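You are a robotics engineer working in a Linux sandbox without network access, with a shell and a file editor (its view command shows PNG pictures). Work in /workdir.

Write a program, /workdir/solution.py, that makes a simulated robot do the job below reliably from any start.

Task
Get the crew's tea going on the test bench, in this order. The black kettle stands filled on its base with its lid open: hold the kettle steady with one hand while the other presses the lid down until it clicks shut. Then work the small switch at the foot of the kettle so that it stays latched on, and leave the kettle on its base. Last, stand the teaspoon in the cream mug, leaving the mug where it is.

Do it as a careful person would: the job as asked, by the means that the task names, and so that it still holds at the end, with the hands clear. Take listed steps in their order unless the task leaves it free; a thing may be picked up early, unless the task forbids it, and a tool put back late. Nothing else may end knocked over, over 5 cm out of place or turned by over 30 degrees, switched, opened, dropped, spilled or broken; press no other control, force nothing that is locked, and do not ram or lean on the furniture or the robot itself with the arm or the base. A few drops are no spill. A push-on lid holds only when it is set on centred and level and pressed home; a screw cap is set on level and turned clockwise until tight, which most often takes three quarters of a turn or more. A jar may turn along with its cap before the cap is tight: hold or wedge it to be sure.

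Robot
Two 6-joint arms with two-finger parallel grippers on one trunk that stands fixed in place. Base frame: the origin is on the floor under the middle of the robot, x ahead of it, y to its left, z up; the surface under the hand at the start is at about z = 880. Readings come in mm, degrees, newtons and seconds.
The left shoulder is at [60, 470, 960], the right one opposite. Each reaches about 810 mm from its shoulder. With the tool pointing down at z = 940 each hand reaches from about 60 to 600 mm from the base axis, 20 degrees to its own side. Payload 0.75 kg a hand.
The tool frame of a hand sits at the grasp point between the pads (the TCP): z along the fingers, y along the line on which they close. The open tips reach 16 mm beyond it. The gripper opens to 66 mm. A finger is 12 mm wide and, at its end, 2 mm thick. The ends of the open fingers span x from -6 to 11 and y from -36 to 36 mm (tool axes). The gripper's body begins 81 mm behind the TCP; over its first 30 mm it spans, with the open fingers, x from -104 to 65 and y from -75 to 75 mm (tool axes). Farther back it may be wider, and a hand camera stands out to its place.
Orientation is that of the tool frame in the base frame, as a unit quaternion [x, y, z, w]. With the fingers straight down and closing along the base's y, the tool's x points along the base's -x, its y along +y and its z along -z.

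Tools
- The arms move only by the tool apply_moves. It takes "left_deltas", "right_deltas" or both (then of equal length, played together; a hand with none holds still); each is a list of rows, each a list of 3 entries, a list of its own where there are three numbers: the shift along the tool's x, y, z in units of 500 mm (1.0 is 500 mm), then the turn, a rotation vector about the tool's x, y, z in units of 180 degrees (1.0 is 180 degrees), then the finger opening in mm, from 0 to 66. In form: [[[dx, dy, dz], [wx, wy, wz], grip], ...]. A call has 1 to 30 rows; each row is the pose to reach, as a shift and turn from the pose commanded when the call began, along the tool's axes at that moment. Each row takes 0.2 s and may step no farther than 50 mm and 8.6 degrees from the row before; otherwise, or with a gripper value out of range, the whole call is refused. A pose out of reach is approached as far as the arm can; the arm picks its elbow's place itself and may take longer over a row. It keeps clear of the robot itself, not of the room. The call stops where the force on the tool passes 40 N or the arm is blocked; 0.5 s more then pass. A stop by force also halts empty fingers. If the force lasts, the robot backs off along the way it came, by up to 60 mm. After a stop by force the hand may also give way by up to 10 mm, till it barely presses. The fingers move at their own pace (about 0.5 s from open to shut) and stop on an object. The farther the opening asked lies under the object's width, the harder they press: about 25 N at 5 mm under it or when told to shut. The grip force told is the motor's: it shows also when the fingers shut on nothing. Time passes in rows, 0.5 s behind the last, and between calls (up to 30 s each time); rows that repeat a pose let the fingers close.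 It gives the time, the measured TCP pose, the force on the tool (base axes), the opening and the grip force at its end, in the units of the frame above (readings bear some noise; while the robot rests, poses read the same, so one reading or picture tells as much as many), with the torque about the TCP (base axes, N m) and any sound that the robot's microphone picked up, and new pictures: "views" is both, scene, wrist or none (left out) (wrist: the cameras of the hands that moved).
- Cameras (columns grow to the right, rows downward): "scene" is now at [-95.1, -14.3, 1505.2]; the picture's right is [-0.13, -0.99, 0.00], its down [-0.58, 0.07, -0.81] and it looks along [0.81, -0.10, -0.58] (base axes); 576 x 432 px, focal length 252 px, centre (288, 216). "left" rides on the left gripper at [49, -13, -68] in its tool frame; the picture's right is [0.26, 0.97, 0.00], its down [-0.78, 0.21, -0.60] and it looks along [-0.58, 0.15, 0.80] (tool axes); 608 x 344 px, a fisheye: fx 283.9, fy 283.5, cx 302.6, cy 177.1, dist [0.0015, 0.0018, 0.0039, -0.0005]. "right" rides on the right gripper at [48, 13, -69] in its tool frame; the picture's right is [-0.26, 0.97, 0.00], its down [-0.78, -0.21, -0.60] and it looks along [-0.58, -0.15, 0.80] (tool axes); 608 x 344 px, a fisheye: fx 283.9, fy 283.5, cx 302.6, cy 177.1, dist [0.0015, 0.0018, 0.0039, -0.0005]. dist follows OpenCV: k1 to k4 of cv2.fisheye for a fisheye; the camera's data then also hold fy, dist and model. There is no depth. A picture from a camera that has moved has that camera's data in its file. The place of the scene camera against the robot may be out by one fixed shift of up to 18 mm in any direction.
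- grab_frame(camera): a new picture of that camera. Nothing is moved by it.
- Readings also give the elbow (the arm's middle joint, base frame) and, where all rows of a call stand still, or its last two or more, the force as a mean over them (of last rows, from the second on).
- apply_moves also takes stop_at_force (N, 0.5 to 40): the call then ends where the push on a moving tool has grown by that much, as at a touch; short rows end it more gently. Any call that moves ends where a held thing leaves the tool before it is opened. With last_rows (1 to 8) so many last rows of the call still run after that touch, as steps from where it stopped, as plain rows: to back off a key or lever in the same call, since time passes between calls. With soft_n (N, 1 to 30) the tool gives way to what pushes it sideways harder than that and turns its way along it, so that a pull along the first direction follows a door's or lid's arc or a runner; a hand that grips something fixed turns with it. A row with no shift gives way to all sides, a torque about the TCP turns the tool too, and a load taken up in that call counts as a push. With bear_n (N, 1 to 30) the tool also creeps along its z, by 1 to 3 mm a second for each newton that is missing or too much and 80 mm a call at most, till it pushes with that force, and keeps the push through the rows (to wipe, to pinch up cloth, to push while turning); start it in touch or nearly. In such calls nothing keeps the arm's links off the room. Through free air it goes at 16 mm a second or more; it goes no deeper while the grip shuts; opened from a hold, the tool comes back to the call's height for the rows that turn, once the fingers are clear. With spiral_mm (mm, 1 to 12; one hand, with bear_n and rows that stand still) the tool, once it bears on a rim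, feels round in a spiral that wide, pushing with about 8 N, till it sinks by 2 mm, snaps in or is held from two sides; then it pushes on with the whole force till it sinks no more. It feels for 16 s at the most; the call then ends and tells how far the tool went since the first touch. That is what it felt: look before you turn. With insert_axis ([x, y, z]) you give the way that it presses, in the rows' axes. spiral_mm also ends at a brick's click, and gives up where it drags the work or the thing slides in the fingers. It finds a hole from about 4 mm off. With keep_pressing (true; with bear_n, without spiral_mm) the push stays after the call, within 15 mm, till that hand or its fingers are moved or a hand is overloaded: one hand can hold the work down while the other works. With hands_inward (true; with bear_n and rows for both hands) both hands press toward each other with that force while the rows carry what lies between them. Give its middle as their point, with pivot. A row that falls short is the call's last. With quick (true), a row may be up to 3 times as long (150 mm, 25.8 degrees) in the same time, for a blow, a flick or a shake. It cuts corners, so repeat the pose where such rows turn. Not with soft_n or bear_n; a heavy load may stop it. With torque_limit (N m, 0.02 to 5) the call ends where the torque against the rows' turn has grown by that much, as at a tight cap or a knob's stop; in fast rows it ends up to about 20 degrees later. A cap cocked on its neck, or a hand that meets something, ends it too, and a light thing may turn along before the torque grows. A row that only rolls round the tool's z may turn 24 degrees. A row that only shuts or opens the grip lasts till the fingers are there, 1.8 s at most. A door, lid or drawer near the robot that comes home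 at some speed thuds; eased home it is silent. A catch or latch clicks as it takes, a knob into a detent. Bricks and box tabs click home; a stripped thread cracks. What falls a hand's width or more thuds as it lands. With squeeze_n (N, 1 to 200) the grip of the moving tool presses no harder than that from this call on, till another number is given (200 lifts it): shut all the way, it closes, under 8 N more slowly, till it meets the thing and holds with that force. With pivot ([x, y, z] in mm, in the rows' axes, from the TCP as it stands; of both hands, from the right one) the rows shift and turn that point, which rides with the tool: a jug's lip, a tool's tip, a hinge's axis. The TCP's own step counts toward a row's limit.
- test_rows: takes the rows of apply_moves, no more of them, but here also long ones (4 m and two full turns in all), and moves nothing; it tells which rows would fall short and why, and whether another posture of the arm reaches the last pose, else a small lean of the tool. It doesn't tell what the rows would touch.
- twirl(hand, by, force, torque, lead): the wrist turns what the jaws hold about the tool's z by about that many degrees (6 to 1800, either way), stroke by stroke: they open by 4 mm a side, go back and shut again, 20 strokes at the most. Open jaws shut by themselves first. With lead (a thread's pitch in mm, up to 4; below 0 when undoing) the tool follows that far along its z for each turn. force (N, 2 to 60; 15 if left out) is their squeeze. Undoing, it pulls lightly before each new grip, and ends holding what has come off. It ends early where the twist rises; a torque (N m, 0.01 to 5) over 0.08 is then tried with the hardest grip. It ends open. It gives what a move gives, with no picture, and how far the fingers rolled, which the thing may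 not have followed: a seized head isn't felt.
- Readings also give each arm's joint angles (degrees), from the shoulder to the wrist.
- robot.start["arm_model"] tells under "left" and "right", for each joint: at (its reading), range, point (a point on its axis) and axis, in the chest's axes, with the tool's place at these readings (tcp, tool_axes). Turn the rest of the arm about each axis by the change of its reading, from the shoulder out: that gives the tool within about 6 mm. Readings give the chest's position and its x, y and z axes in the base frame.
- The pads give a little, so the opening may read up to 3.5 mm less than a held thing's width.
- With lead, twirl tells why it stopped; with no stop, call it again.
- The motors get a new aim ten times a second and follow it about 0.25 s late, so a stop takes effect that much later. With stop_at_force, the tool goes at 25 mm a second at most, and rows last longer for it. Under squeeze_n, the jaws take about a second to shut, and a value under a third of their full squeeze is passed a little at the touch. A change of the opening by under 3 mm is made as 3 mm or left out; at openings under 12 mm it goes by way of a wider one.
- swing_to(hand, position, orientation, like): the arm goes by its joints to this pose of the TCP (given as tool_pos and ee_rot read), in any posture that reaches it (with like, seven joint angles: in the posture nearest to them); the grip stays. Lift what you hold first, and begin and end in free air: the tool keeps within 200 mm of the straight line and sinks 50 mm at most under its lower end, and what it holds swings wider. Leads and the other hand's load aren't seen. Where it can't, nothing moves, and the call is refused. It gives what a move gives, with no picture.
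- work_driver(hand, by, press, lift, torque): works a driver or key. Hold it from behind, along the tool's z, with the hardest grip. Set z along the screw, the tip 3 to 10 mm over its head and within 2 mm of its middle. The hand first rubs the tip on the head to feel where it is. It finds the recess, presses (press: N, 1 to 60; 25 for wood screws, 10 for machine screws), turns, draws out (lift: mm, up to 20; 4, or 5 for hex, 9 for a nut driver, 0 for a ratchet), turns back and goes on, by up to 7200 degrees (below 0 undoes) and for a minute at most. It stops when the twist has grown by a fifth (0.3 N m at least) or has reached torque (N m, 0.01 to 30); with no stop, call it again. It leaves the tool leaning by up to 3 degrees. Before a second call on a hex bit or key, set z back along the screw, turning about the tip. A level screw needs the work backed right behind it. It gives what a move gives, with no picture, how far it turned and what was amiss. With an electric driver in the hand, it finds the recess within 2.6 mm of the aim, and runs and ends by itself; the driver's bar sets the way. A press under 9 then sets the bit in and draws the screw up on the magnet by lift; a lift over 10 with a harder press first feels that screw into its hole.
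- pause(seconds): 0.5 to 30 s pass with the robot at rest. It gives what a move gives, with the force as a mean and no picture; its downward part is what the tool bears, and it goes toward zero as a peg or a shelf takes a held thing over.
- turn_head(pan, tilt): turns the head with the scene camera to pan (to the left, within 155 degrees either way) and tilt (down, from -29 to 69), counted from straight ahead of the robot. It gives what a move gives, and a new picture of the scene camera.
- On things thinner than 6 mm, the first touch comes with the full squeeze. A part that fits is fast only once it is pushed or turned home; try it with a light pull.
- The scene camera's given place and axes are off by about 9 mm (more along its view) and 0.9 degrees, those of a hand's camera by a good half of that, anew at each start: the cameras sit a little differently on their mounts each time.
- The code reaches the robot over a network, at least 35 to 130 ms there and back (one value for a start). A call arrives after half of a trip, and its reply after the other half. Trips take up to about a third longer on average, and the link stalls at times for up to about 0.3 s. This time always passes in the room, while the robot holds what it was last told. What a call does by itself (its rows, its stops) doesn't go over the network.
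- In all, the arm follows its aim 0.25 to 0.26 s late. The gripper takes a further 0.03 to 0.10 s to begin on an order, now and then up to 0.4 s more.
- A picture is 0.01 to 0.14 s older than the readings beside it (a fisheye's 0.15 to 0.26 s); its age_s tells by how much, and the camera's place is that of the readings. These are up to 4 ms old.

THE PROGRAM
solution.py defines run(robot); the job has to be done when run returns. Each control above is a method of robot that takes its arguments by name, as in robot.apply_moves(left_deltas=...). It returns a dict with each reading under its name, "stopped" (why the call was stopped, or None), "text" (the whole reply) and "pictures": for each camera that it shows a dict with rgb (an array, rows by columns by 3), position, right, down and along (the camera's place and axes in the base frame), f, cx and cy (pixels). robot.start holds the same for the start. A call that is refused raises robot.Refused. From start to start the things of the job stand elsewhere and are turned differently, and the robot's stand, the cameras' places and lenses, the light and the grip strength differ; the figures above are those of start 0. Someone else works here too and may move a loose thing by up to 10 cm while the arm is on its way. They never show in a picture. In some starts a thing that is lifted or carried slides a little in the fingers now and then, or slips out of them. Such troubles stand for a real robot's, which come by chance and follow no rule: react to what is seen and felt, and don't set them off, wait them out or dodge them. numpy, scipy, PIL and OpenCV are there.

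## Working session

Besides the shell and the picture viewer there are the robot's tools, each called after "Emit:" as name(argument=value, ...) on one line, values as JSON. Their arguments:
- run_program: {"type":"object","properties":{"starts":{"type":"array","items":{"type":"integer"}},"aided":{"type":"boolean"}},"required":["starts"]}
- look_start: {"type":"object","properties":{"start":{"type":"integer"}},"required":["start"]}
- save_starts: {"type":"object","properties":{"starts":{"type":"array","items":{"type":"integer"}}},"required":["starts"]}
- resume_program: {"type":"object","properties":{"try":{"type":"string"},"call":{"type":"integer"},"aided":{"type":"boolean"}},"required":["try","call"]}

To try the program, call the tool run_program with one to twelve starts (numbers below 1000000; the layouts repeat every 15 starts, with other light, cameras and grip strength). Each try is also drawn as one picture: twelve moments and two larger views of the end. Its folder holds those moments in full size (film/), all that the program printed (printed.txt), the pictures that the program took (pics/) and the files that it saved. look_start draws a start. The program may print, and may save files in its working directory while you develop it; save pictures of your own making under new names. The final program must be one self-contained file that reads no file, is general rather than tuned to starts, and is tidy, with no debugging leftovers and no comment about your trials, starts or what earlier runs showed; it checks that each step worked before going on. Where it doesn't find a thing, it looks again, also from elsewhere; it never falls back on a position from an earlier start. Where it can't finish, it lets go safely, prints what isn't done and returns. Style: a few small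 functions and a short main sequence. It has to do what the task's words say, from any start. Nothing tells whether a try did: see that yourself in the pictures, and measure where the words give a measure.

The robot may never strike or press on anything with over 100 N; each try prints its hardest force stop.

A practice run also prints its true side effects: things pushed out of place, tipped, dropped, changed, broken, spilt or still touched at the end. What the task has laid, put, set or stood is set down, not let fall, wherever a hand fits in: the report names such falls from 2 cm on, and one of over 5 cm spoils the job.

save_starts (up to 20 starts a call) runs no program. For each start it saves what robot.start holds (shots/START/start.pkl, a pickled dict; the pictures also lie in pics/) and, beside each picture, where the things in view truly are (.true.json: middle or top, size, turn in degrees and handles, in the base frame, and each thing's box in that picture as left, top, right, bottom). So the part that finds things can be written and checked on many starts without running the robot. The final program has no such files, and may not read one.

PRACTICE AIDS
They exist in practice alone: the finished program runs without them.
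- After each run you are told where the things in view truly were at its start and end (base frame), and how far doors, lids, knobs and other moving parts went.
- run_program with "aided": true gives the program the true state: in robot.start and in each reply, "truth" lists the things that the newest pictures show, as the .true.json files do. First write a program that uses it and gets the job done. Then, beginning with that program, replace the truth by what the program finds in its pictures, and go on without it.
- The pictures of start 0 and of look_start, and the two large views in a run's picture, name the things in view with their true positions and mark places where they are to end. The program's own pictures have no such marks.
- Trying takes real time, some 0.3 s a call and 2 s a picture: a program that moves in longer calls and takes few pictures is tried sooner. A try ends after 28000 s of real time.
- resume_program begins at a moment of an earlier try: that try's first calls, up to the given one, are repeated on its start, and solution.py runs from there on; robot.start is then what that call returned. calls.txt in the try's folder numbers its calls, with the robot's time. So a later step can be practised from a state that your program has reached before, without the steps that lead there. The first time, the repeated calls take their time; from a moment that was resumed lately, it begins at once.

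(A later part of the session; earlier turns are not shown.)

View /tmp/m.png

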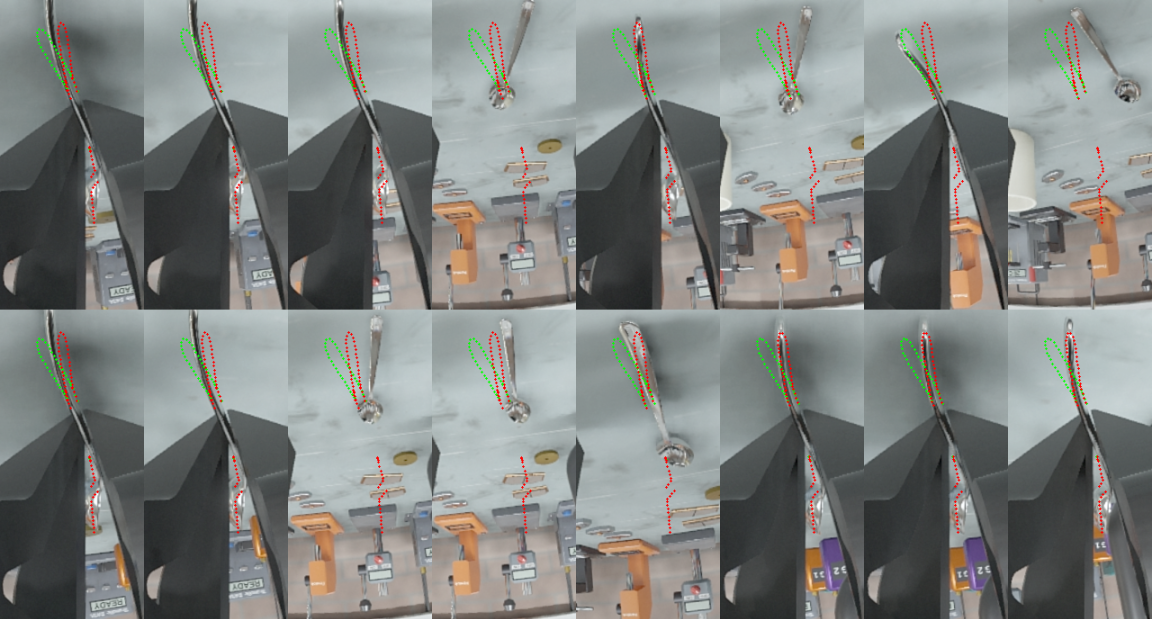

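```bash
cd /workdir; ls; ls dev src; wc -l src/*.py; cat dev/build.sh
```

```text
__pycache__
dev
pics
runs
shots
solution.py
src
start0
summ.py
dev:
build.sh
du.py
dv.py
e1.py
e2.py
e3.py
e4.py
e5.py
fing.pkl
fing.py
fr.py
geo.py
hooks.py
kfit.pkl
kin.py
kinlib.py
kmodel.py
kviews.pkl
lib0.py
mont.py
nn.sh
o1.py
o2.py
r1.py
rep.py
t1.py
t10.py
t11.py
t12.py
t13.py
t14.py
t15.py
t16.py
t17.py
t18.py
t19.py
t2.py
t20.py
t21.py
t22.py
t23.py
t24.py
t25.py
t26.py
t27.py
t28.py
t29.py
t3.py
t30.py
t4.py
t5.py
t6.py
t7.py
t8.py
t9.py
tmp.py
vis.py

src:
a_geo.py
b_shapes.py
c_vis.py
d_find.py
e_arm.py
f_kettle.py
g_spoon.py
z_main.py
   90 src/a_geo.py
   42 src/b_shapes.py
  134 src/c_vis.py
  120 src/d_find.py
  156 src/e_arm.py
  101 src/f_kettle.py
  241 src/g_spoon.py
   39 src/z_main.py
  923 total
#!/bin/bash
# build.sh [final|peek|...]
cd /workdir
if [ "$1" = final ]; then cat src/*.py | grep -v '#dbg' > solution.py
else cat src/*.py dev/hooks.py > solution.py; [ "$1" = peek ] && echo "PEEK = True" >> solution.py; fi
python3 -m py_compile solution.py && wc -l solution.py
```

```bash
cd /workdir; cat src/a_geo.py src/b_shapes.py src/c_vis.py src/d_find.py
```

```text
"""Shut the kettle's lid, switch the kettle on and stand the teaspoon in the mug.

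Units are mm and degrees; poses are 4x4 matrices in the base frame. The fingers lie some way from
where the motors read them, so each thing is measured again by the hand's own camera as it nears.
"""
from contextlib import suppress

import cv2
import numpy as np
from scipy.ndimage import map_coordinates, maximum_filter
from scipy.optimize import least_squares
from scipy.spatial.transform import Rotation as Rot

BENCH = 880.0
UP = np.array([0.0, 0.0, 1.0])


class Trouble(Exception):
    """A step could not be carried out."""


class NotFound(Trouble):
    """A thing shows in none of the head's views."""


# ---------------------------------------------------------------- geometry

def unit(v):
    return v / (np.linalg.norm(v, axis=-1, keepdims=True) + 1e-12)


def frame(position=(0, 0, 0), rotation=np.eye(3)):
    pose = np.eye(4)
    pose[:3, :3], pose[:3, 3] = rotation, position
    return pose


def shift(x=0.0, y=0.0, z=0.0):
    return frame((x, y, z))


def turn(axis, degrees):
    return frame(rotation=Rot.from_euler(axis, degrees, degrees=True).as_matrix())


def aim(heading, dip, roll):
    """Tool pointing to `heading` and `dip` below level; at roll 0 its camera is underneath."""
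    return turn("z", heading) @ turn("y", dip + 90) @ turn("z", roll)


def apply(pose, points):
    return np.asarray(points, float) @ pose[:3, :3].T + pose[:3, 3]


def heading_of(pose):
    return np.degrees(np.arctan2(pose[1, 0], pose[0, 0]))


def levelled(pose, point=(0, 0, 0)):
    """The pose set upright about one of its own points."""
    return frame(apply(pose, point)) @ turn("z", heading_of(pose)) @ frame(-np.array(point))


def gap(a, b):
    """Distance and angle between two poses."""
    return np.linalg.norm(a[:3, 3] - b[:3, 3]), np.degrees(Rot.from_matrix(a[:3, :3].T @ b[:3, :3]).magnitude())


def between(a, b, part):
    spin = Rot.from_matrix(a[:3, :3].T @ b[:3, :3]).as_rotvec()
    return frame(a[:3, 3] + part * (b - a)[:3, 3], a[:3, :3] @ Rot.from_rotvec(part * spin).as_matrix())


def best_of(scored):
    return max(scored, key=lambda pair: pair[1])


def ring(radius, z, y=0.0, n=48):
    a = np.linspace(0, 2 * np.pi, n, endpoint=False)
    return np.c_[radius * np.cos(a), y + radius * np.sin(a), np.full(n, z)]


def lathe(*profile, y=0.0):
    return np.vstack([ring(radius, z, y) for radius, z in profile])


def box(xs, ys, zs):
    return np.array([[x, y, z] for x in xs for y in ys for z in zs], float)


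# ---------------------------------------------------------------- shapes, as lists of convex parts

BALL = np.vstack([ring(np.cos(a), np.sin(a), n=16) for a in np.radians(range(-80, 81, 20))])

# The kettle's frame is on the bench under its axis, with the handle toward -y.
KETTLE_BODY = [lathe((89.5, 0), (89.5, 25)), lathe((78.3, 24), (70.1, 118), (58.4, 212))]
HANDLE_LINE = [(-55, 194), (-97, 197), (-115, 190), (-123, 171), (-127, 86), (-119, 68), (-100, 60), (-68, 60)]
HANDLE_GRIP = np.array([0.0, -124.0, 160.0])
SWITCH = turn("z", 210)
SWITCH_TOP = np.array([116.0, 0.0, 41.0])
HINGE = shift(0, -62, 215)
LID_OPEN = 82.0
KNOB = np.array([0.0, 75.0, 22.5])

MUG_RADIUS, MUG_HEIGHT, MUG_FLOOR = 39.0, 95.0, 5.0
MUG = [lathe((MUG_RADIUS - 3, 0), (MUG_RADIUS, 5), (MUG_RADIUS, MUG_HEIGHT))]

# The spoon's frame is on the bench under its middle, with the bowl toward +x.
SPOON_KNOTS = [BALL * [4, half_width, 1.1] + [x, 0, z] for x, z, half_width in
               ((-66, 1.2, 4.3), (-50, 1.5, 4.2), (-15, 7.3, 3.7), (14, 10.6, 2.8), (26, 6, 2.8))]
SPOON_BOWL, SPOON_TIP = np.array([46.5, 0.0, 6.0]), np.array([70.0, 0.0, 6.0])
SPOON = [lathe((1, 0), (0.75, -4), (0.3, -6)) * [23.5, 14.7, 1] + SPOON_BOWL,
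         *(np.vstack(pair) for pair in zip(SPOON_KNOTS, SPOON_KNOTS[1:]))]


def kettle_shape(lid_angle):
    spout = np.array([[0, 80.6, 212], [25, 54, 212], [-25, 54, 212], [0, 60, 170]])
    handle = [np.vstack([11 * BALL + [0, *a], 11 * BALL + [0, *b]]) for a, b in zip(HANDLE_LINE, HANDLE_LINE[1:])]
    switch = [box([97.6, 127.3], [-12.8, 12.8], [38.8, 41.2]), box([70, 100], [-7, 7], [35, 41])]
    dome = np.minimum(lathe((58, -0.4), (58, 2.2), (46.3, 5.2), (34.7, 7.6), (5, 11.5), y=62.6), [99, 104, 99])
    skirt = np.minimum(lathe((51.4, -7), (51.4, 0.6), y=62.6), [99, 102, 99])
    lid = [apply(HINGE @ turn("x", lid_angle), part) for part in (dome, skirt, BALL * [12, 12, 5.8] + KNOB)]
    return [*KETTLE_BODY, spout, *handle, *(apply(SWITCH, part) for part in switch), *lid]


def finger_shape(opening):
    """The two fingertips, then the two finger roots, in the tool frame."""
    tip = np.array([[16.0, 48.0, -14.0], [8.4, 33.6, 16.5], [-1.2, 33.1, 15.8], [-14.9, 36.7, -24.0]])
    root = np.vstack([tip[[0, 3]], box([-26, 22], [42, 68], [-45, -70]), [[20, 66, -28]]])
    return [(part + [0, opening / 2 - 33, 0]) * [1, side, 1] for part in (tip, root) for side in (-1, 1)]


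# ---------------------------------------------------------------- fitting shapes to pictures

class View:
    """A picture with its camera. `pivot` is the point about which the camera's aim may be off."""

    def __init__(self, picture, offset=(0, 0, 0), pivot=None, hiders=()):
        self.lens = picture
        self.axes = Rot.from_matrix(np.c_[picture["right"], picture["down"], picture["along"]]).as_matrix()
        self.eye = picture["position"] + self.axes @ offset
        self.pivot = self.eye if pivot is None else pivot
        self.hiders = hiders
        self.f = picture["f"]
        self.colour = np.log(picture["rgb"].astype(np.float32) + 12)
        self.light = cv2.GaussianBlur(self.colour.max(2), (0, 0), 0.8)
        warmth = cv2.GaussianBlur(self.colour[..., 0] - self.colour[..., 2], (0, 0), 1.0)
        self.not_cream = 2 * abs(warmth - np.median(warmth) - 0.14) - self.light

    def pixels(self, rays):
        x, y, z = np.moveaxis(rays @ self.axes, -1, 0)
        lens = self.lens
        if "dist" in lens:
            r = np.hypot(x, y) + 1e-9
            t = np.arctan2(r, z)
            scale = np.where(t < 1.03, t * np.polyval([*lens["dist"][::-1], 1], t * t) / r, np.nan)
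        else:
            scale = 1 / np.where(z > 0, z, np.nan)
        return lens["cx"] + self.f * x * scale, lens["cy"] + lens.get("fy", self.f) * y * scale

    def sample(self, image, rays):
        u, v = self.pixels(rays)
        return map_coordinates(image, np.nan_to_num([v, u], nan=-9), order=1, cval=np.nan)

    def contrast(self, image, rays, normals, width):
        """How much the image rises across an outline, from `width` pixels inside to as many outside."""
        across = normals * width / self.f
        return np.nan_to_num(self.sample(image, rays + across) - self.sample(image, rays - across))

    def edges(self, image, rays, normals, reach):
        """Offset and height of the best rising edge within `reach` pixels of each outline point."""
        offsets = np.arange(-reach - 1, reach + 1.1, 0.5) / self.f
        line = self.sample(image, rays[:, None] + offsets[:, None] * normals[:, None])
        rise, offsets = line[:, 4:] - line[:, :-4], offsets[2:-2]
        seen = np.isfinite(rise[:, len(offsets) // 2])
        rise = np.nan_to_num(rise)
        best = (rise * (1 - 0.5 * (offsets / offsets[-1]) ** 2)).argmax(1)
        return offsets[best], rise[np.arange(len(best)), best], seen


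def cone(rays):
    """Corner rays and outward wall normals of the cone of sight around a convex part."""
    axis = unit(unit(rays).mean(0))
    side = unit(np.cross(axis, [0.31, 0.53, 0.79]))
    flat = rays @ np.c_[side, np.cross(axis, side)] / np.maximum(rays @ axis, 1)[:, None]
    corners = rays[cv2.convexHull(flat.astype(np.float32), returnPoints=False).ravel()]
    walls = unit(np.cross(corners, np.roll(corners, -1, 0)))
    return corners, -walls * np.sign(walls @ axis)[:, None]


def outline(view, shape, pose, step=0.015):
    """Points and outward normals along the visible silhouette of a shape."""
    cones = [cone(apply(pose, part) - view.eye) for part in shape]
    covers = [(walls, -0.001) for _, walls in cones] + [(cone(part - view.eye)[1], 0.02) for part in view.hiders]
    points, normals = [], []
    for i, (corners, walls) in enumerate(cones):
        ends = np.roll(corners, -1, 0)
        run = np.r_[0, np.cumsum(np.linalg.norm(unit(ends) - unit(corners), axis=1))]
        at = np.interp(np.arange(step / 2, run[-1], step), run, np.arange(len(run)))
        k = at.astype(int)
        rays = corners[k] + (at - k)[:, None] * (ends - corners)[k]
        free = np.ones(len(k), bool)
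        for cover, margin in covers[:i] + covers[i + 1:]:
            free &= (unit(rays) @ cover.T).max(1) > margin
        points.append(view.eye + rays[free])
        normals.append(walls[k][free])
    return np.vstack(points), np.vstack(normals)


def nudged(pose, change, pivot):
    """A pose after a shift (3 numbers), a turn about its own z (1) and a tilt about the pivot (3)."""
    tilt = frame(pivot, Rot.from_rotvec(np.radians(change[4:])).as_matrix()) @ frame(-pivot)
    return tilt @ frame(change[:3]) @ pose @ turn("z", change[3])


def refine(view, image, shape, guess, spread, change):
    """Pull the outline onto the edges near it. Gives the change, and which points in sight match."""
    for reach in (12, 8, 5, 3, 2):
        pose = nudged(guess, change, view.pivot)
        points, normals = outline(view, shape, pose)
        offsets, rise, seen = view.edges(image, unit(points - view.eye), normals, reach)
        own = apply(np.linalg.inv(pose), points)
        weight = np.clip(rise / 0.12, 0, 1) * seen

        def misfit(c):
            rays = unit(apply(nudged(guess, c, view.pivot), own) - view.eye)
            off = (np.sum(rays * normals, 1) - offsets) * view.f / max(reach / 4, 0.7)
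            return np.r_[0.5 * weight * np.sign(off) * np.sqrt(np.log1p(off ** 2)), c / spread]

        change = least_squares(misfit, change, x_scale=spread, max_nfev=12).x
    return change, ((weight > 0.5) & (abs(offsets) * view.f <= 1.5))[seen]


def fit(view, image, shape, guess, spread, search=60, tries=3):
    """Pose of a shape that is dark in `image`, near a guess, and the share of its outline that matches."""
    spread = np.array(spread, float)
    points, normals = outline(view, shape, guess, step=0.025)
    if len(points) < 12:
        return guess, 0.0
    rays, middle = unit(points - view.eye), points.mean(0) - view.eye
    side = unit(np.cross(middle, view.axes[:, 0]))
    grid = np.arange(-search, search + 1, 3) / view.f
    spins = np.stack(np.meshgrid(grid, grid), -1) @ [side, unit(np.cross(middle, side))]
    rise = view.contrast(image, rays + np.cross(spins[:, :, None], rays), normals, 4)
    score = np.clip(rise / 0.36, -0.3, 1).sum(-1)
    starts = [np.r_[np.cross(spins[peak], middle), 0, 0, 0, 0] for peak in peaks(score, tries)]
    results = [refine(view, image, shape, guess, spread, start) for start in starts]
    change, matches = max(results, key=lambda r: r[1].sum() - np.sum((r[0] / spread) ** 2))
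    return nudged(guess, change, view.pivot), matches.sum() / max(len(matches), 20)


def peaks(score, count):
    tops = [tuple(at) for at in np.argwhere(score == maximum_filter(score, 5))]
    return sorted(tops, key=lambda at: -score[at])[:count]


def camera_offset(picture, tool):
    """Where a hand camera really sits, along its own axes, as told by the open fingertips."""
    fingers = finger_shape(66)
    view = View(picture, hiders=[apply(tool, root + [0, 0, 7]) for root in fingers[2:]])
    guesses = [frame(depth * view.axes[:, 2]) @ tool for depth in (0, -6, 6, -12, 12)]
    spread = [4, 4, 4, 0.01, 0.01, 0.01, 0.01]
    seen, share = best_of(fit(view, view.light, fingers[:2], guess, spread, 36, 2) for guess in guesses)
    return view.axes.T @ (tool - seen)[:3, 3], share


# ---------------------------------------------------------------- finding the things

def upright_place(view, image, shape):
    """The place on the bench, within the arms' range, that best matches a round upright shape."""
    spins = Rot.from_euler("z", np.arange(-75, 75, 0.6)[:, None], degrees=True).as_matrix()
    places, scores = [], []
    for distance in range(250, 1000, 8):
        rays_to = np.array([distance, 0, BENCH - view.eye[2]])
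        points, normals = outline(view, shape, frame(view.eye + rays_to))
        rise = view.contrast(image, unit(points - view.eye) @ spins.swapaxes(1, 2), normals @ spins.swapaxes(1, 2), 2)
        place = view.eye + spins @ rays_to
        within = (abs(place[:, 0] - 430) < 270) & (abs(place[:, 1]) < 600)
        places.append(place)
        scores.append(np.clip(rise / 0.45, -1, 1).mean(1) * within)
    i, j = peaks(np.array(scores), 1)[0]
    return places[i][j]


def spot_kettle(view, lid_angle):
    shape, spread = kettle_shape(lid_angle), [15, 15, 5, 15, 0.3, 0.3, 0.3]
    place = upright_place(view, view.light, KETTLE_BODY)
    guesses = [frame(place) @ turn("z", yaw) for yaw in (0, -25, 25, -50, 50)]
    return best_of(fit(view, view.light, shape, guess, spread, 6, 1) for guess in guesses)


def spot_mug(view):
    place = upright_place(view, view.not_cream, MUG)
    return fit(view, view.not_cream, MUG, frame(place), [15, 15, 5, 0.01, 0.3, 0.3, 0.3], 3, 1)


def spoon_stencils(heading, cell):
    """Masks of the bowl, the handle and the bare bench around them, as seen from above."""
    grid = np.arange(-90, 90.1, cell)
    x, y = np.moveaxis(np.stack(np.meshgrid(grid, grid, indexing="ij"), -1) @ turn("z", heading)[:2, :2], -1, 0)

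    def bowl(grow):
        return np.hypot((x - 47) / (23 + grow), y / (14.5 + grow)) < 1

    def handle(grow):
        return (abs(x + 23) < 47 + grow) & (abs(y) < 2.6 + grow)

    around = (bowl(13) | handle(13)) & ~(bowl(5) | handle(6))
    return [mask / np.float32(mask.sum()) for mask in (bowl(-1), handle(0), around)]


def against_ground(colour, size):
    """Brightness, redness and yellowness of a picture, and their medians over patches of some size."""
    red, green, blue = np.moveaxis(colour, -1, 0)
    layers = np.nan_to_num(np.dstack([(red + green + blue) / 3 - 4, 6 * (red - green), 3 * (green - blue)]))
    return layers, (cv2.medianBlur(np.clip(layers * 64 + 128.5, 0, 255).astype(np.uint8), size) - 128.0) / 64


def not_metal(view):
    """An image in which bright metal on the bench is dark."""
    layers, ground = against_ground(cv2.GaussianBlur(view.colour, (0, 0), 0.7), 61)
    marks = abs(layers - ground)[..., 0] / 0.3 + np.maximum(layers - ground, 0)[..., 1] / 0.4
    return -0.5 * cv2.GaussianBlur(cv2.morphologyEx(np.minimum(marks, 1), cv2.MORPH_CLOSE, np.ones((3, 3))), (0, 0), 0.7)


def metal_marks(view, places):
    """For a grid of places: how much each looks like bright metal, and how much unlike bare bench."""
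    colour = np.dstack([view.sample(view.colour[..., k], places - view.eye) for k in range(3)])
    seen = np.isfinite(colour[..., 0])
    layers, ground = against_ground(colour, 31)
    marks = np.clip(abs(layers - ground)[..., 0] / 0.2, 0, 1) + np.clip((layers - ground)[..., 1] / 0.3, -0.5, 1)
    plain = seen & (layers[..., 0] > 0.3) & (cv2.blur(abs(marks), (15, 15)) < 0.4)
    bench = np.median(ground[plain], 0) if plain.any() else 9
    foreign = np.clip(np.linalg.norm(layers - bench, axis=2) / 0.3 - 1, 0, 1)
    return np.float32(marks / 2 * seen), np.float32(np.maximum(foreign, 0.5 * ~seen))


def spot_spoon(view, middle=(430, 0), half=(290, 620), cell=2.0):
    """The spoon's pose (x toward its bowl) within a rectangle on the bench, and how well it matches."""
    xs, ys = (np.arange(m - h, m + h, cell) for m, h in zip(middle, half))
    places = np.stack(np.meshgrid(xs, ys, [BENCH + 7], indexing="ij"), -1)[:, :, 0]
    marks, foreign = metal_marks(view, places)
    best = (frame(), -1.0)
    for heading in range(0, 360, 4):
        masks = spoon_stencils(heading, cell)
        bowl, handle, around = (cv2.filter2D(a, -1, b) for a, b in zip((marks, marks, abs(marks) + foreign), masks))
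        score = (np.minimum(bowl, 2.5 * handle) + np.minimum(bowl, handle)) / 2 - around
        at = np.unravel_index(score.argmax(), score.shape)
        if score[at] > best[1]:
            best = (frame(places[at] - 7 * UP) @ turn("z", heading), score[at])
    return best


class Head:
    """Finds things with the head camera, and keeps their places till it is told to forget them."""

    WAYS = [(-8, 46), (-30, 52), (20, 52), (-8, 64), (-45, 40), (40, 40)]
    SPOTTERS = {"open kettle": (lambda view: spot_kettle(view, LID_OPEN), 0.7),
                "kettle": (lambda view: spot_kettle(view, 0), 0.7),
                "mug": (spot_mug, 0.75),
                "spoon": (spot_spoon, 0.5)}

    def __init__(self, robot, arms):
        self.robot, self.arms, self.places = robot, arms, {}

    def find(self, name):
        if name not in self.places:
            self.places[name] = self.search(name)
        return self.places[name]

    def search(self, name):
        """Take the arms out of sight and turn the head until the thing shows."""
        for arm in self.arms:
            arm.go_home()
        spot, enough = self.SPOTTERS[name]
        for pan, tilt in self.WAYS:
            pose, match = spot(View(self.robot.turn_head(pan=pan, tilt=tilt)["pictures"]["scene"]))
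            note("survey", name, pose[:3, 3], round(heading_of(pose)), round(float(match), 2))  #dbg
            if match >= enough:
                return shift(*pose[:2, 3], BENCH) @ turn("z", heading_of(pose))
        raise NotFound(f"the {name} was not found")

    def forget(self):
        self.places.clear()
```

```bash
cd /workdir; cat src/e_arm.py src/f_kettle.py
```

```text
# ---------------------------------------------------------------- the arms

JOINTS = [0, 1, 3, 4, 5, 6]  # the readings that belong to real joints
FRICTION = np.array([0.1, 0.8, 0.45, 0.15, 0.2, 0.15])  # degrees by which each joint trails its command
SAG = np.array([0.0, -0.9, -0.15, 0.0, 0.0, 0.0])  # degrees that make up for the arm's weight
RISE = np.array([0.0, -10.0, -4.0, 0.0, 14.0, 0.0])  # degrees that lift the hand
OPEN = 66.0


def arched(begin, end):
    """A path in joint angles that rises on its way."""
    height = min(1.0, abs(end - begin).max() / 40)
    return list(np.linspace(begin, end, 12) + height * np.outer(np.sin(np.linspace(0, np.pi, 12)), RISE))[1:]


class Arm:
    """One arm with its gripper and camera."""

    def __init__(self, robot, side):
        self.robot, self.side = robot, side
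        model = robot.start["arm_model"][side]
        chest = frame(robot.start["chest position"], np.transpose(robot.start["chest axes"]))
        self.zero, self.limits = (np.array(model[key])[JOINTS] for key in ("at", "range"))
        self.points = apply(chest, model["point"])[JOINTS]
        self.axes = unit(np.array(model["axis"]) @ chest[:3, :3].T)[JOINTS]
        self.tool = chest @ frame(model["tcp"], Rot.from_matrix(np.transpose(model["tool_axes"])).as_matrix())
        self.way, self.opening, self.clicks = np.zeros(6), OPEN, 0
        self.load = None  # the pose of a carried thing in the tool frame
        self.taken_from = None  # the joint angles at which it was picked up
        self.read(robot.start)
        self.home = self.joints
        self.camera, share = camera_offset(robot.start["pictures"][side], self.pose)
        note(side, "camera", self.camera, share)  #dbg

    def read(self, reply):
        side = self.side
        self.pose = frame(reply[side + "_tool_pos"], Rot.from_quat(reply[side + "_ee_rot"]).as_matrix())
        self.joints = self.nearest(self.pose, np.array(reply[side + "_joint angles"])[JOINTS], 0)[0]
        self.width, self.stopped = reply[side + "_grip_width"], reply.get("stopped")
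        self.clicks += "click" in str(reply.get("heard"))
        if self.width < 1.5:
            self.load = None
        logreply(self, reply)  #dbg

    def chain(self, joints):
        """Tool pose, and a point and an axis for each joint."""
        spins = Rot.from_rotvec(self.axes * np.radians(joints - self.zero)[:, None]).as_matrix()
        link, points, axes = frame(), [], []
        for point, axis, spin in zip(self.points, self.axes, spins):
            points.append(apply(link, point))
            axes.append(link[:3, :3] @ axis)
            link = link @ frame(point - spin @ point, spin)
        return link @ self.tool, np.array(points), np.array(axes)

    def nearest(self, pose, joints, margin):
        """Joint angles near the given ones that come closest to a pose, and what they miss it by."""
        for _ in range(40):
            now, points, axes = self.chain(joints)
            miss = np.r_[(pose - now)[:3, 3], 200 * Rot.from_matrix(pose[:3, :3] @ now[:3, :3].T).as_rotvec()]
            if np.linalg.norm(miss) < 0.1:
                break
            rates = np.c_[np.cross(axes, now[:3, 3] - points), 200 * axes]
            step = np.degrees(np.linalg.solve(rates @ rates.T + 100 * np.eye(6), rates @ miss))
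            joints = np.clip(joints + step / max(1, abs(step).max() / 25), *(self.limits + [margin, -margin]).T)
        return joints, np.linalg.norm(miss)

    def solve(self, poses, joints, margin=2.5):
        """Joint angles for one pose after the other, as far as they are within reach."""
        path = []
        for pose in poses:
            joints, miss = self.nearest(pose, joints, margin)
            if miss > 1.5:
                break
            path.append(joints)
        return path

    def follow(self, path, pace=35.0):
        """Run through joint positions at `pace` mm a row, leading each joint by its friction."""
        aims = [self.joints + SAG + FRICTION * self.way]
        for last, joints in zip([self.joints, *path], path):
            self.way = np.clip(self.way + (joints - last) / 0.1, -1, 1)
            begin, end = aims[-1], joints + SAG + FRICTION * self.way
            probes = [self.chain(angles)[0] for angles in np.linspace(begin, end, 5)]
            distance, angle = 4 * np.max([gap(a, b) for a, b in zip(probes, probes[1:])], 0)
            count = int(max(distance / pace, angle / 6, abs(end - begin).max() / 9)) + 1
            aims += list(np.linspace(begin, end, count + 1)[1:])
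        poses = [self.chain(joints)[0] for joints in aims + aims[-1:]]
        for i in range(0, len(poses) - 1, 30):
            self.send([np.linalg.inv(poses[i]) @ pose for pose in poses[i + 1:i + 31]])

    def send(self, steps, **options):
        rows = [[(step[:3, 3] / 500).round(6).tolist(),
                 (Rot.from_matrix(step[:3, :3]).as_rotvec() / np.pi).round(6).tolist(), self.opening] for step in steps]
        self.read(self.robot.apply_moves(**{self.side + "_deltas": rows}, **options))
        if self.stopped:
            self.way = np.zeros(6)
            raise Trouble(f"the {self.side} hand was stopped: {self.stopped}")

    def move(self, *poses, pace=35.0, fully=True):
        """Move in straight lines; if not `fully`, only as far as the arm reaches."""
        line = []
        for begin, end in zip([self.pose, *poses], poses):
            distance, angle = gap(begin, end)
            count = int(max(distance / (0.7 * pace), angle / 4)) + 1
            line += [between(begin, end, (i + 1) / count) for i in range(count)]
        path = self.solve(line, self.joints, margin=1)
        if fully and len(path) < len(line):
            raise Trouble(f"the {self.side} hand cannot reach a pose it needs")
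        self.follow(path, pace)
        notemove(self, poses[-1])  #dbg

    def reach(self, pose, pace=35.0, within=2.0):
        """Move to a pose through free air, and correct what the soft joints leave over."""
        for _ in range(4):
            self.move(pose, pace=pace)
            if gap(self.pose, pose)[0] < within:
                break

    def press(self, poses, done):
        """Go down through poses till `done`, given how far the hand is held up, says so."""
        for pose in poses:
            self.move(pose, pace=5)
            if done((self.pose - pose)[2, 3]):
                return pose
        return None

    def grip(self, opening, squeeze=200):
        self.opening = opening
        self.send([frame()], squeeze_n=squeeze)
        return self.width

    def look(self):
        picture = self.robot.grab_frame(camera=self.side)["pictures"][self.side]
        fingers = [apply(self.pose, part) for part in finger_shape(self.width)]
        return View(picture, self.camera, self.pose[:3, 3], fingers)

    def at_home(self):
        return abs(self.joints - self.home).max() < 5

    def back_off(self):
        """Let go of all but a carried thing, back away and rise above the kettle."""
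        if self.at_home():
            return
        if self.load is None:
            if self.opening < OPEN:
                self.grip(OPEN)
            self.move(self.pose @ shift(z=-100), pace=25, fully=False)
        if self.pose[2, 3] < BENCH + 265:
            self.move(shift(z=BENCH + 270 - self.pose[2, 3]) @ self.pose, fully=False)

    def go_home(self):
        if not self.at_home():
            self.back_off()
            self.follow(arched(self.joints, self.home))


# ---------------------------------------------------------------- the kettle

FIRST_LOOK = [20, 20, 15, 3, 3, 3, 3]  # how far off a guess may be: shift, heading, tilt of the hand
NEXT_LOOK = [10, 10, 10, 2, 2, 2, 2]
LAST_LOOK = [6, 6, 6, 1.5, 1.5, 1.5, 1.5]


def measure_kettle(arm, guess, station, lid_angle, spread):
    """Go to a station given in the kettle's frame, and measure the kettle from there."""
    arm.reach(guess @ station, within=8)
    view = arm.look()
    kettle, match = fit(view, view.light, kettle_shape(lid_angle), guess, spread, search=3 * spread[0])
    notefit(arm, view, kettle_shape(lid_angle), guess, kettle, match)  #dbg
    if match < 0.5:
        raise Trouble(f"the {arm.side} hand's camera does not show the kettle where it should be")
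    return kettle


def hold_kettle(arm, kettle):
    grip = frame(HANDLE_GRIP) @ aim(90, 40, 180)
    arm.move(shift(30, 120, 40) @ frame(arm.pose[:3, 3]) @ aim(40, 60, 100))
    kettle = measure_kettle(arm, kettle, grip @ shift(z=-150), LID_OPEN, FIRST_LOOK)
    kettle = measure_kettle(arm, kettle, grip @ shift(z=-55), LID_OPEN, LAST_LOOK)
    arm.reach(kettle @ grip, pace=12)
    if not 15 < arm.grip(0) < 32:
        raise Trouble("the kettle's handle is not between the fingers")


def on_knob(lid_angle, slant):
    """The tool's pose on the lid's knob, in the kettle's frame.

    `slant` is its angle to the open lid. The less that is, the farther out the fingers keep to clear the lid.
    """
    swivel, dip = np.interp(lid_angle, [30, LID_OPEN], [0, 12]), np.interp(lid_angle, [0, 45], [28, slant])
    return HINGE @ turn("x", lid_angle) @ frame(KNOB + (3 - slant / 5) * UP) @ aim(swivel, dip, 0) @ shift(-3.5, 0, -8)


def take_knob(arm, kettle):
    """Grip the open lid's knob lightly. Gives the kettle as this hand finds it, and the slant of the grip."""
    station = shift(-130, 45, -5) @ on_knob(LID_OPEN, 0) @ turn("x", 35)
    arm.follow([arm.nearest(kettle @ shift(-20, 45, 40) @ station, arm.home + [80, 20, 0, -80, -20, 0], 3)[0]])
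    kettle = measure_kettle(arm, kettle, station, LID_OPEN, FIRST_LOOK)
    slant = next((slant for slant in (10, 8, 6, 4, 2, 0) if arm.solve([kettle @ shift(6, -4) @ on_knob(LID_OPEN, slant)], arm.joints)), -2)
    note("slant", slant)  #dbg
    kettle = measure_kettle(arm, kettle, shift(-90, 15) @ on_knob(LID_OPEN, slant), LID_OPEN, NEXT_LOOK)
    kettle = measure_kettle(arm, kettle, shift(-45) @ on_knob(LID_OPEN, slant), LID_OPEN, LAST_LOOK)
    arm.grip(50)
    arm.reach(kettle @ on_knob(LID_OPEN, slant), pace=10, within=3)
    peek(arm, 'at knob')  #dbg
    arm.grip(0, squeeze=6)
    peek(arm, "gripped")  #dbg
    return kettle, slant


def shut_lid(head, left, right):
    """The right hand holds the handle while the left one leads the lid down and presses it home."""
    if left.clicks + right.clicks:
        return
    kettle = head.find("open kettle")
    hold_kettle(right, kettle)
    kettle, slant = take_knob(left, kettle)
    left.move(*(kettle @ on_knob(angle, slant) for angle in range(76, 21, -6)), pace=12)
    left.press([kettle @ on_knob(angle, slant) for angle in range(16, -25, -4)], lambda lag: lag > (2 if left.clicks else 15))
    peek(left, "pressed")  #dbg
    left.grip(50)
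    left.move(shift(z=40) @ left.pose, fully=False)
    if not left.clicks:
        raise Trouble("the lid did not click")


def lamp_lit(view, kettle):
    """Whether the switch glows blue."""
    blue = cv2.GaussianBlur(view.colour[..., 2] - view.colour[..., 0], (0, 0), 2.5)
    paddle = apply(kettle @ SWITCH, SWITCH_TOP + box(range(-20, 7), range(-12, 13), [-4]))
    note("lamp", float(np.nanmax(view.sample(blue, paddle - view.eye)) - np.median(blue)))  #dbg
    return (view.sample(blue, paddle - view.eye) > np.median(blue) + 0.15).any()


def switch_on(head, arm):
    """Press the switch down with the shut fingers till it clicks, and see that its lamp stays lit."""
    kettle = head.find("kettle")
    with suppress(NotFound):  # the kettle will soon boil, so what comes next is looked for now
        head.find("mug")
        head.find("spoon")
    on_switch = SWITCH @ frame(SWITCH_TOP) @ aim(180, 55, 90) @ shift(-3.5, 0, -16)
    near = shift(z=8) @ on_switch @ shift(z=-45)
    arm.move(kettle @ shift(-130, -200, 240) @ aim(60, 50, 130))
    kettle = measure_kettle(arm, kettle, on_switch @ shift(z=-130), 0, FIRST_LOOK)
    kettle = measure_kettle(arm, kettle, near, 0, LAST_LOOK)
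    if not lamp_lit(arm.look(), kettle):
        arm.grip(0)
        arm.reach(shift(z=22) @ kettle @ on_switch, pace=12, within=8)
        before = arm.clicks
        arm.press([shift(z=z) @ kettle @ on_switch for z in range(8, -25, -4)], lambda lag: arm.clicks > before or lag > 10)
        arm.move(shift(z=22) @ kettle @ on_switch, kettle @ near)
        arm.grip(OPEN)
    peek(arm, "after switch")  #dbg
    if not lamp_lit(arm.look(), kettle):
        raise Trouble("the switch's lamp is not lit")
```

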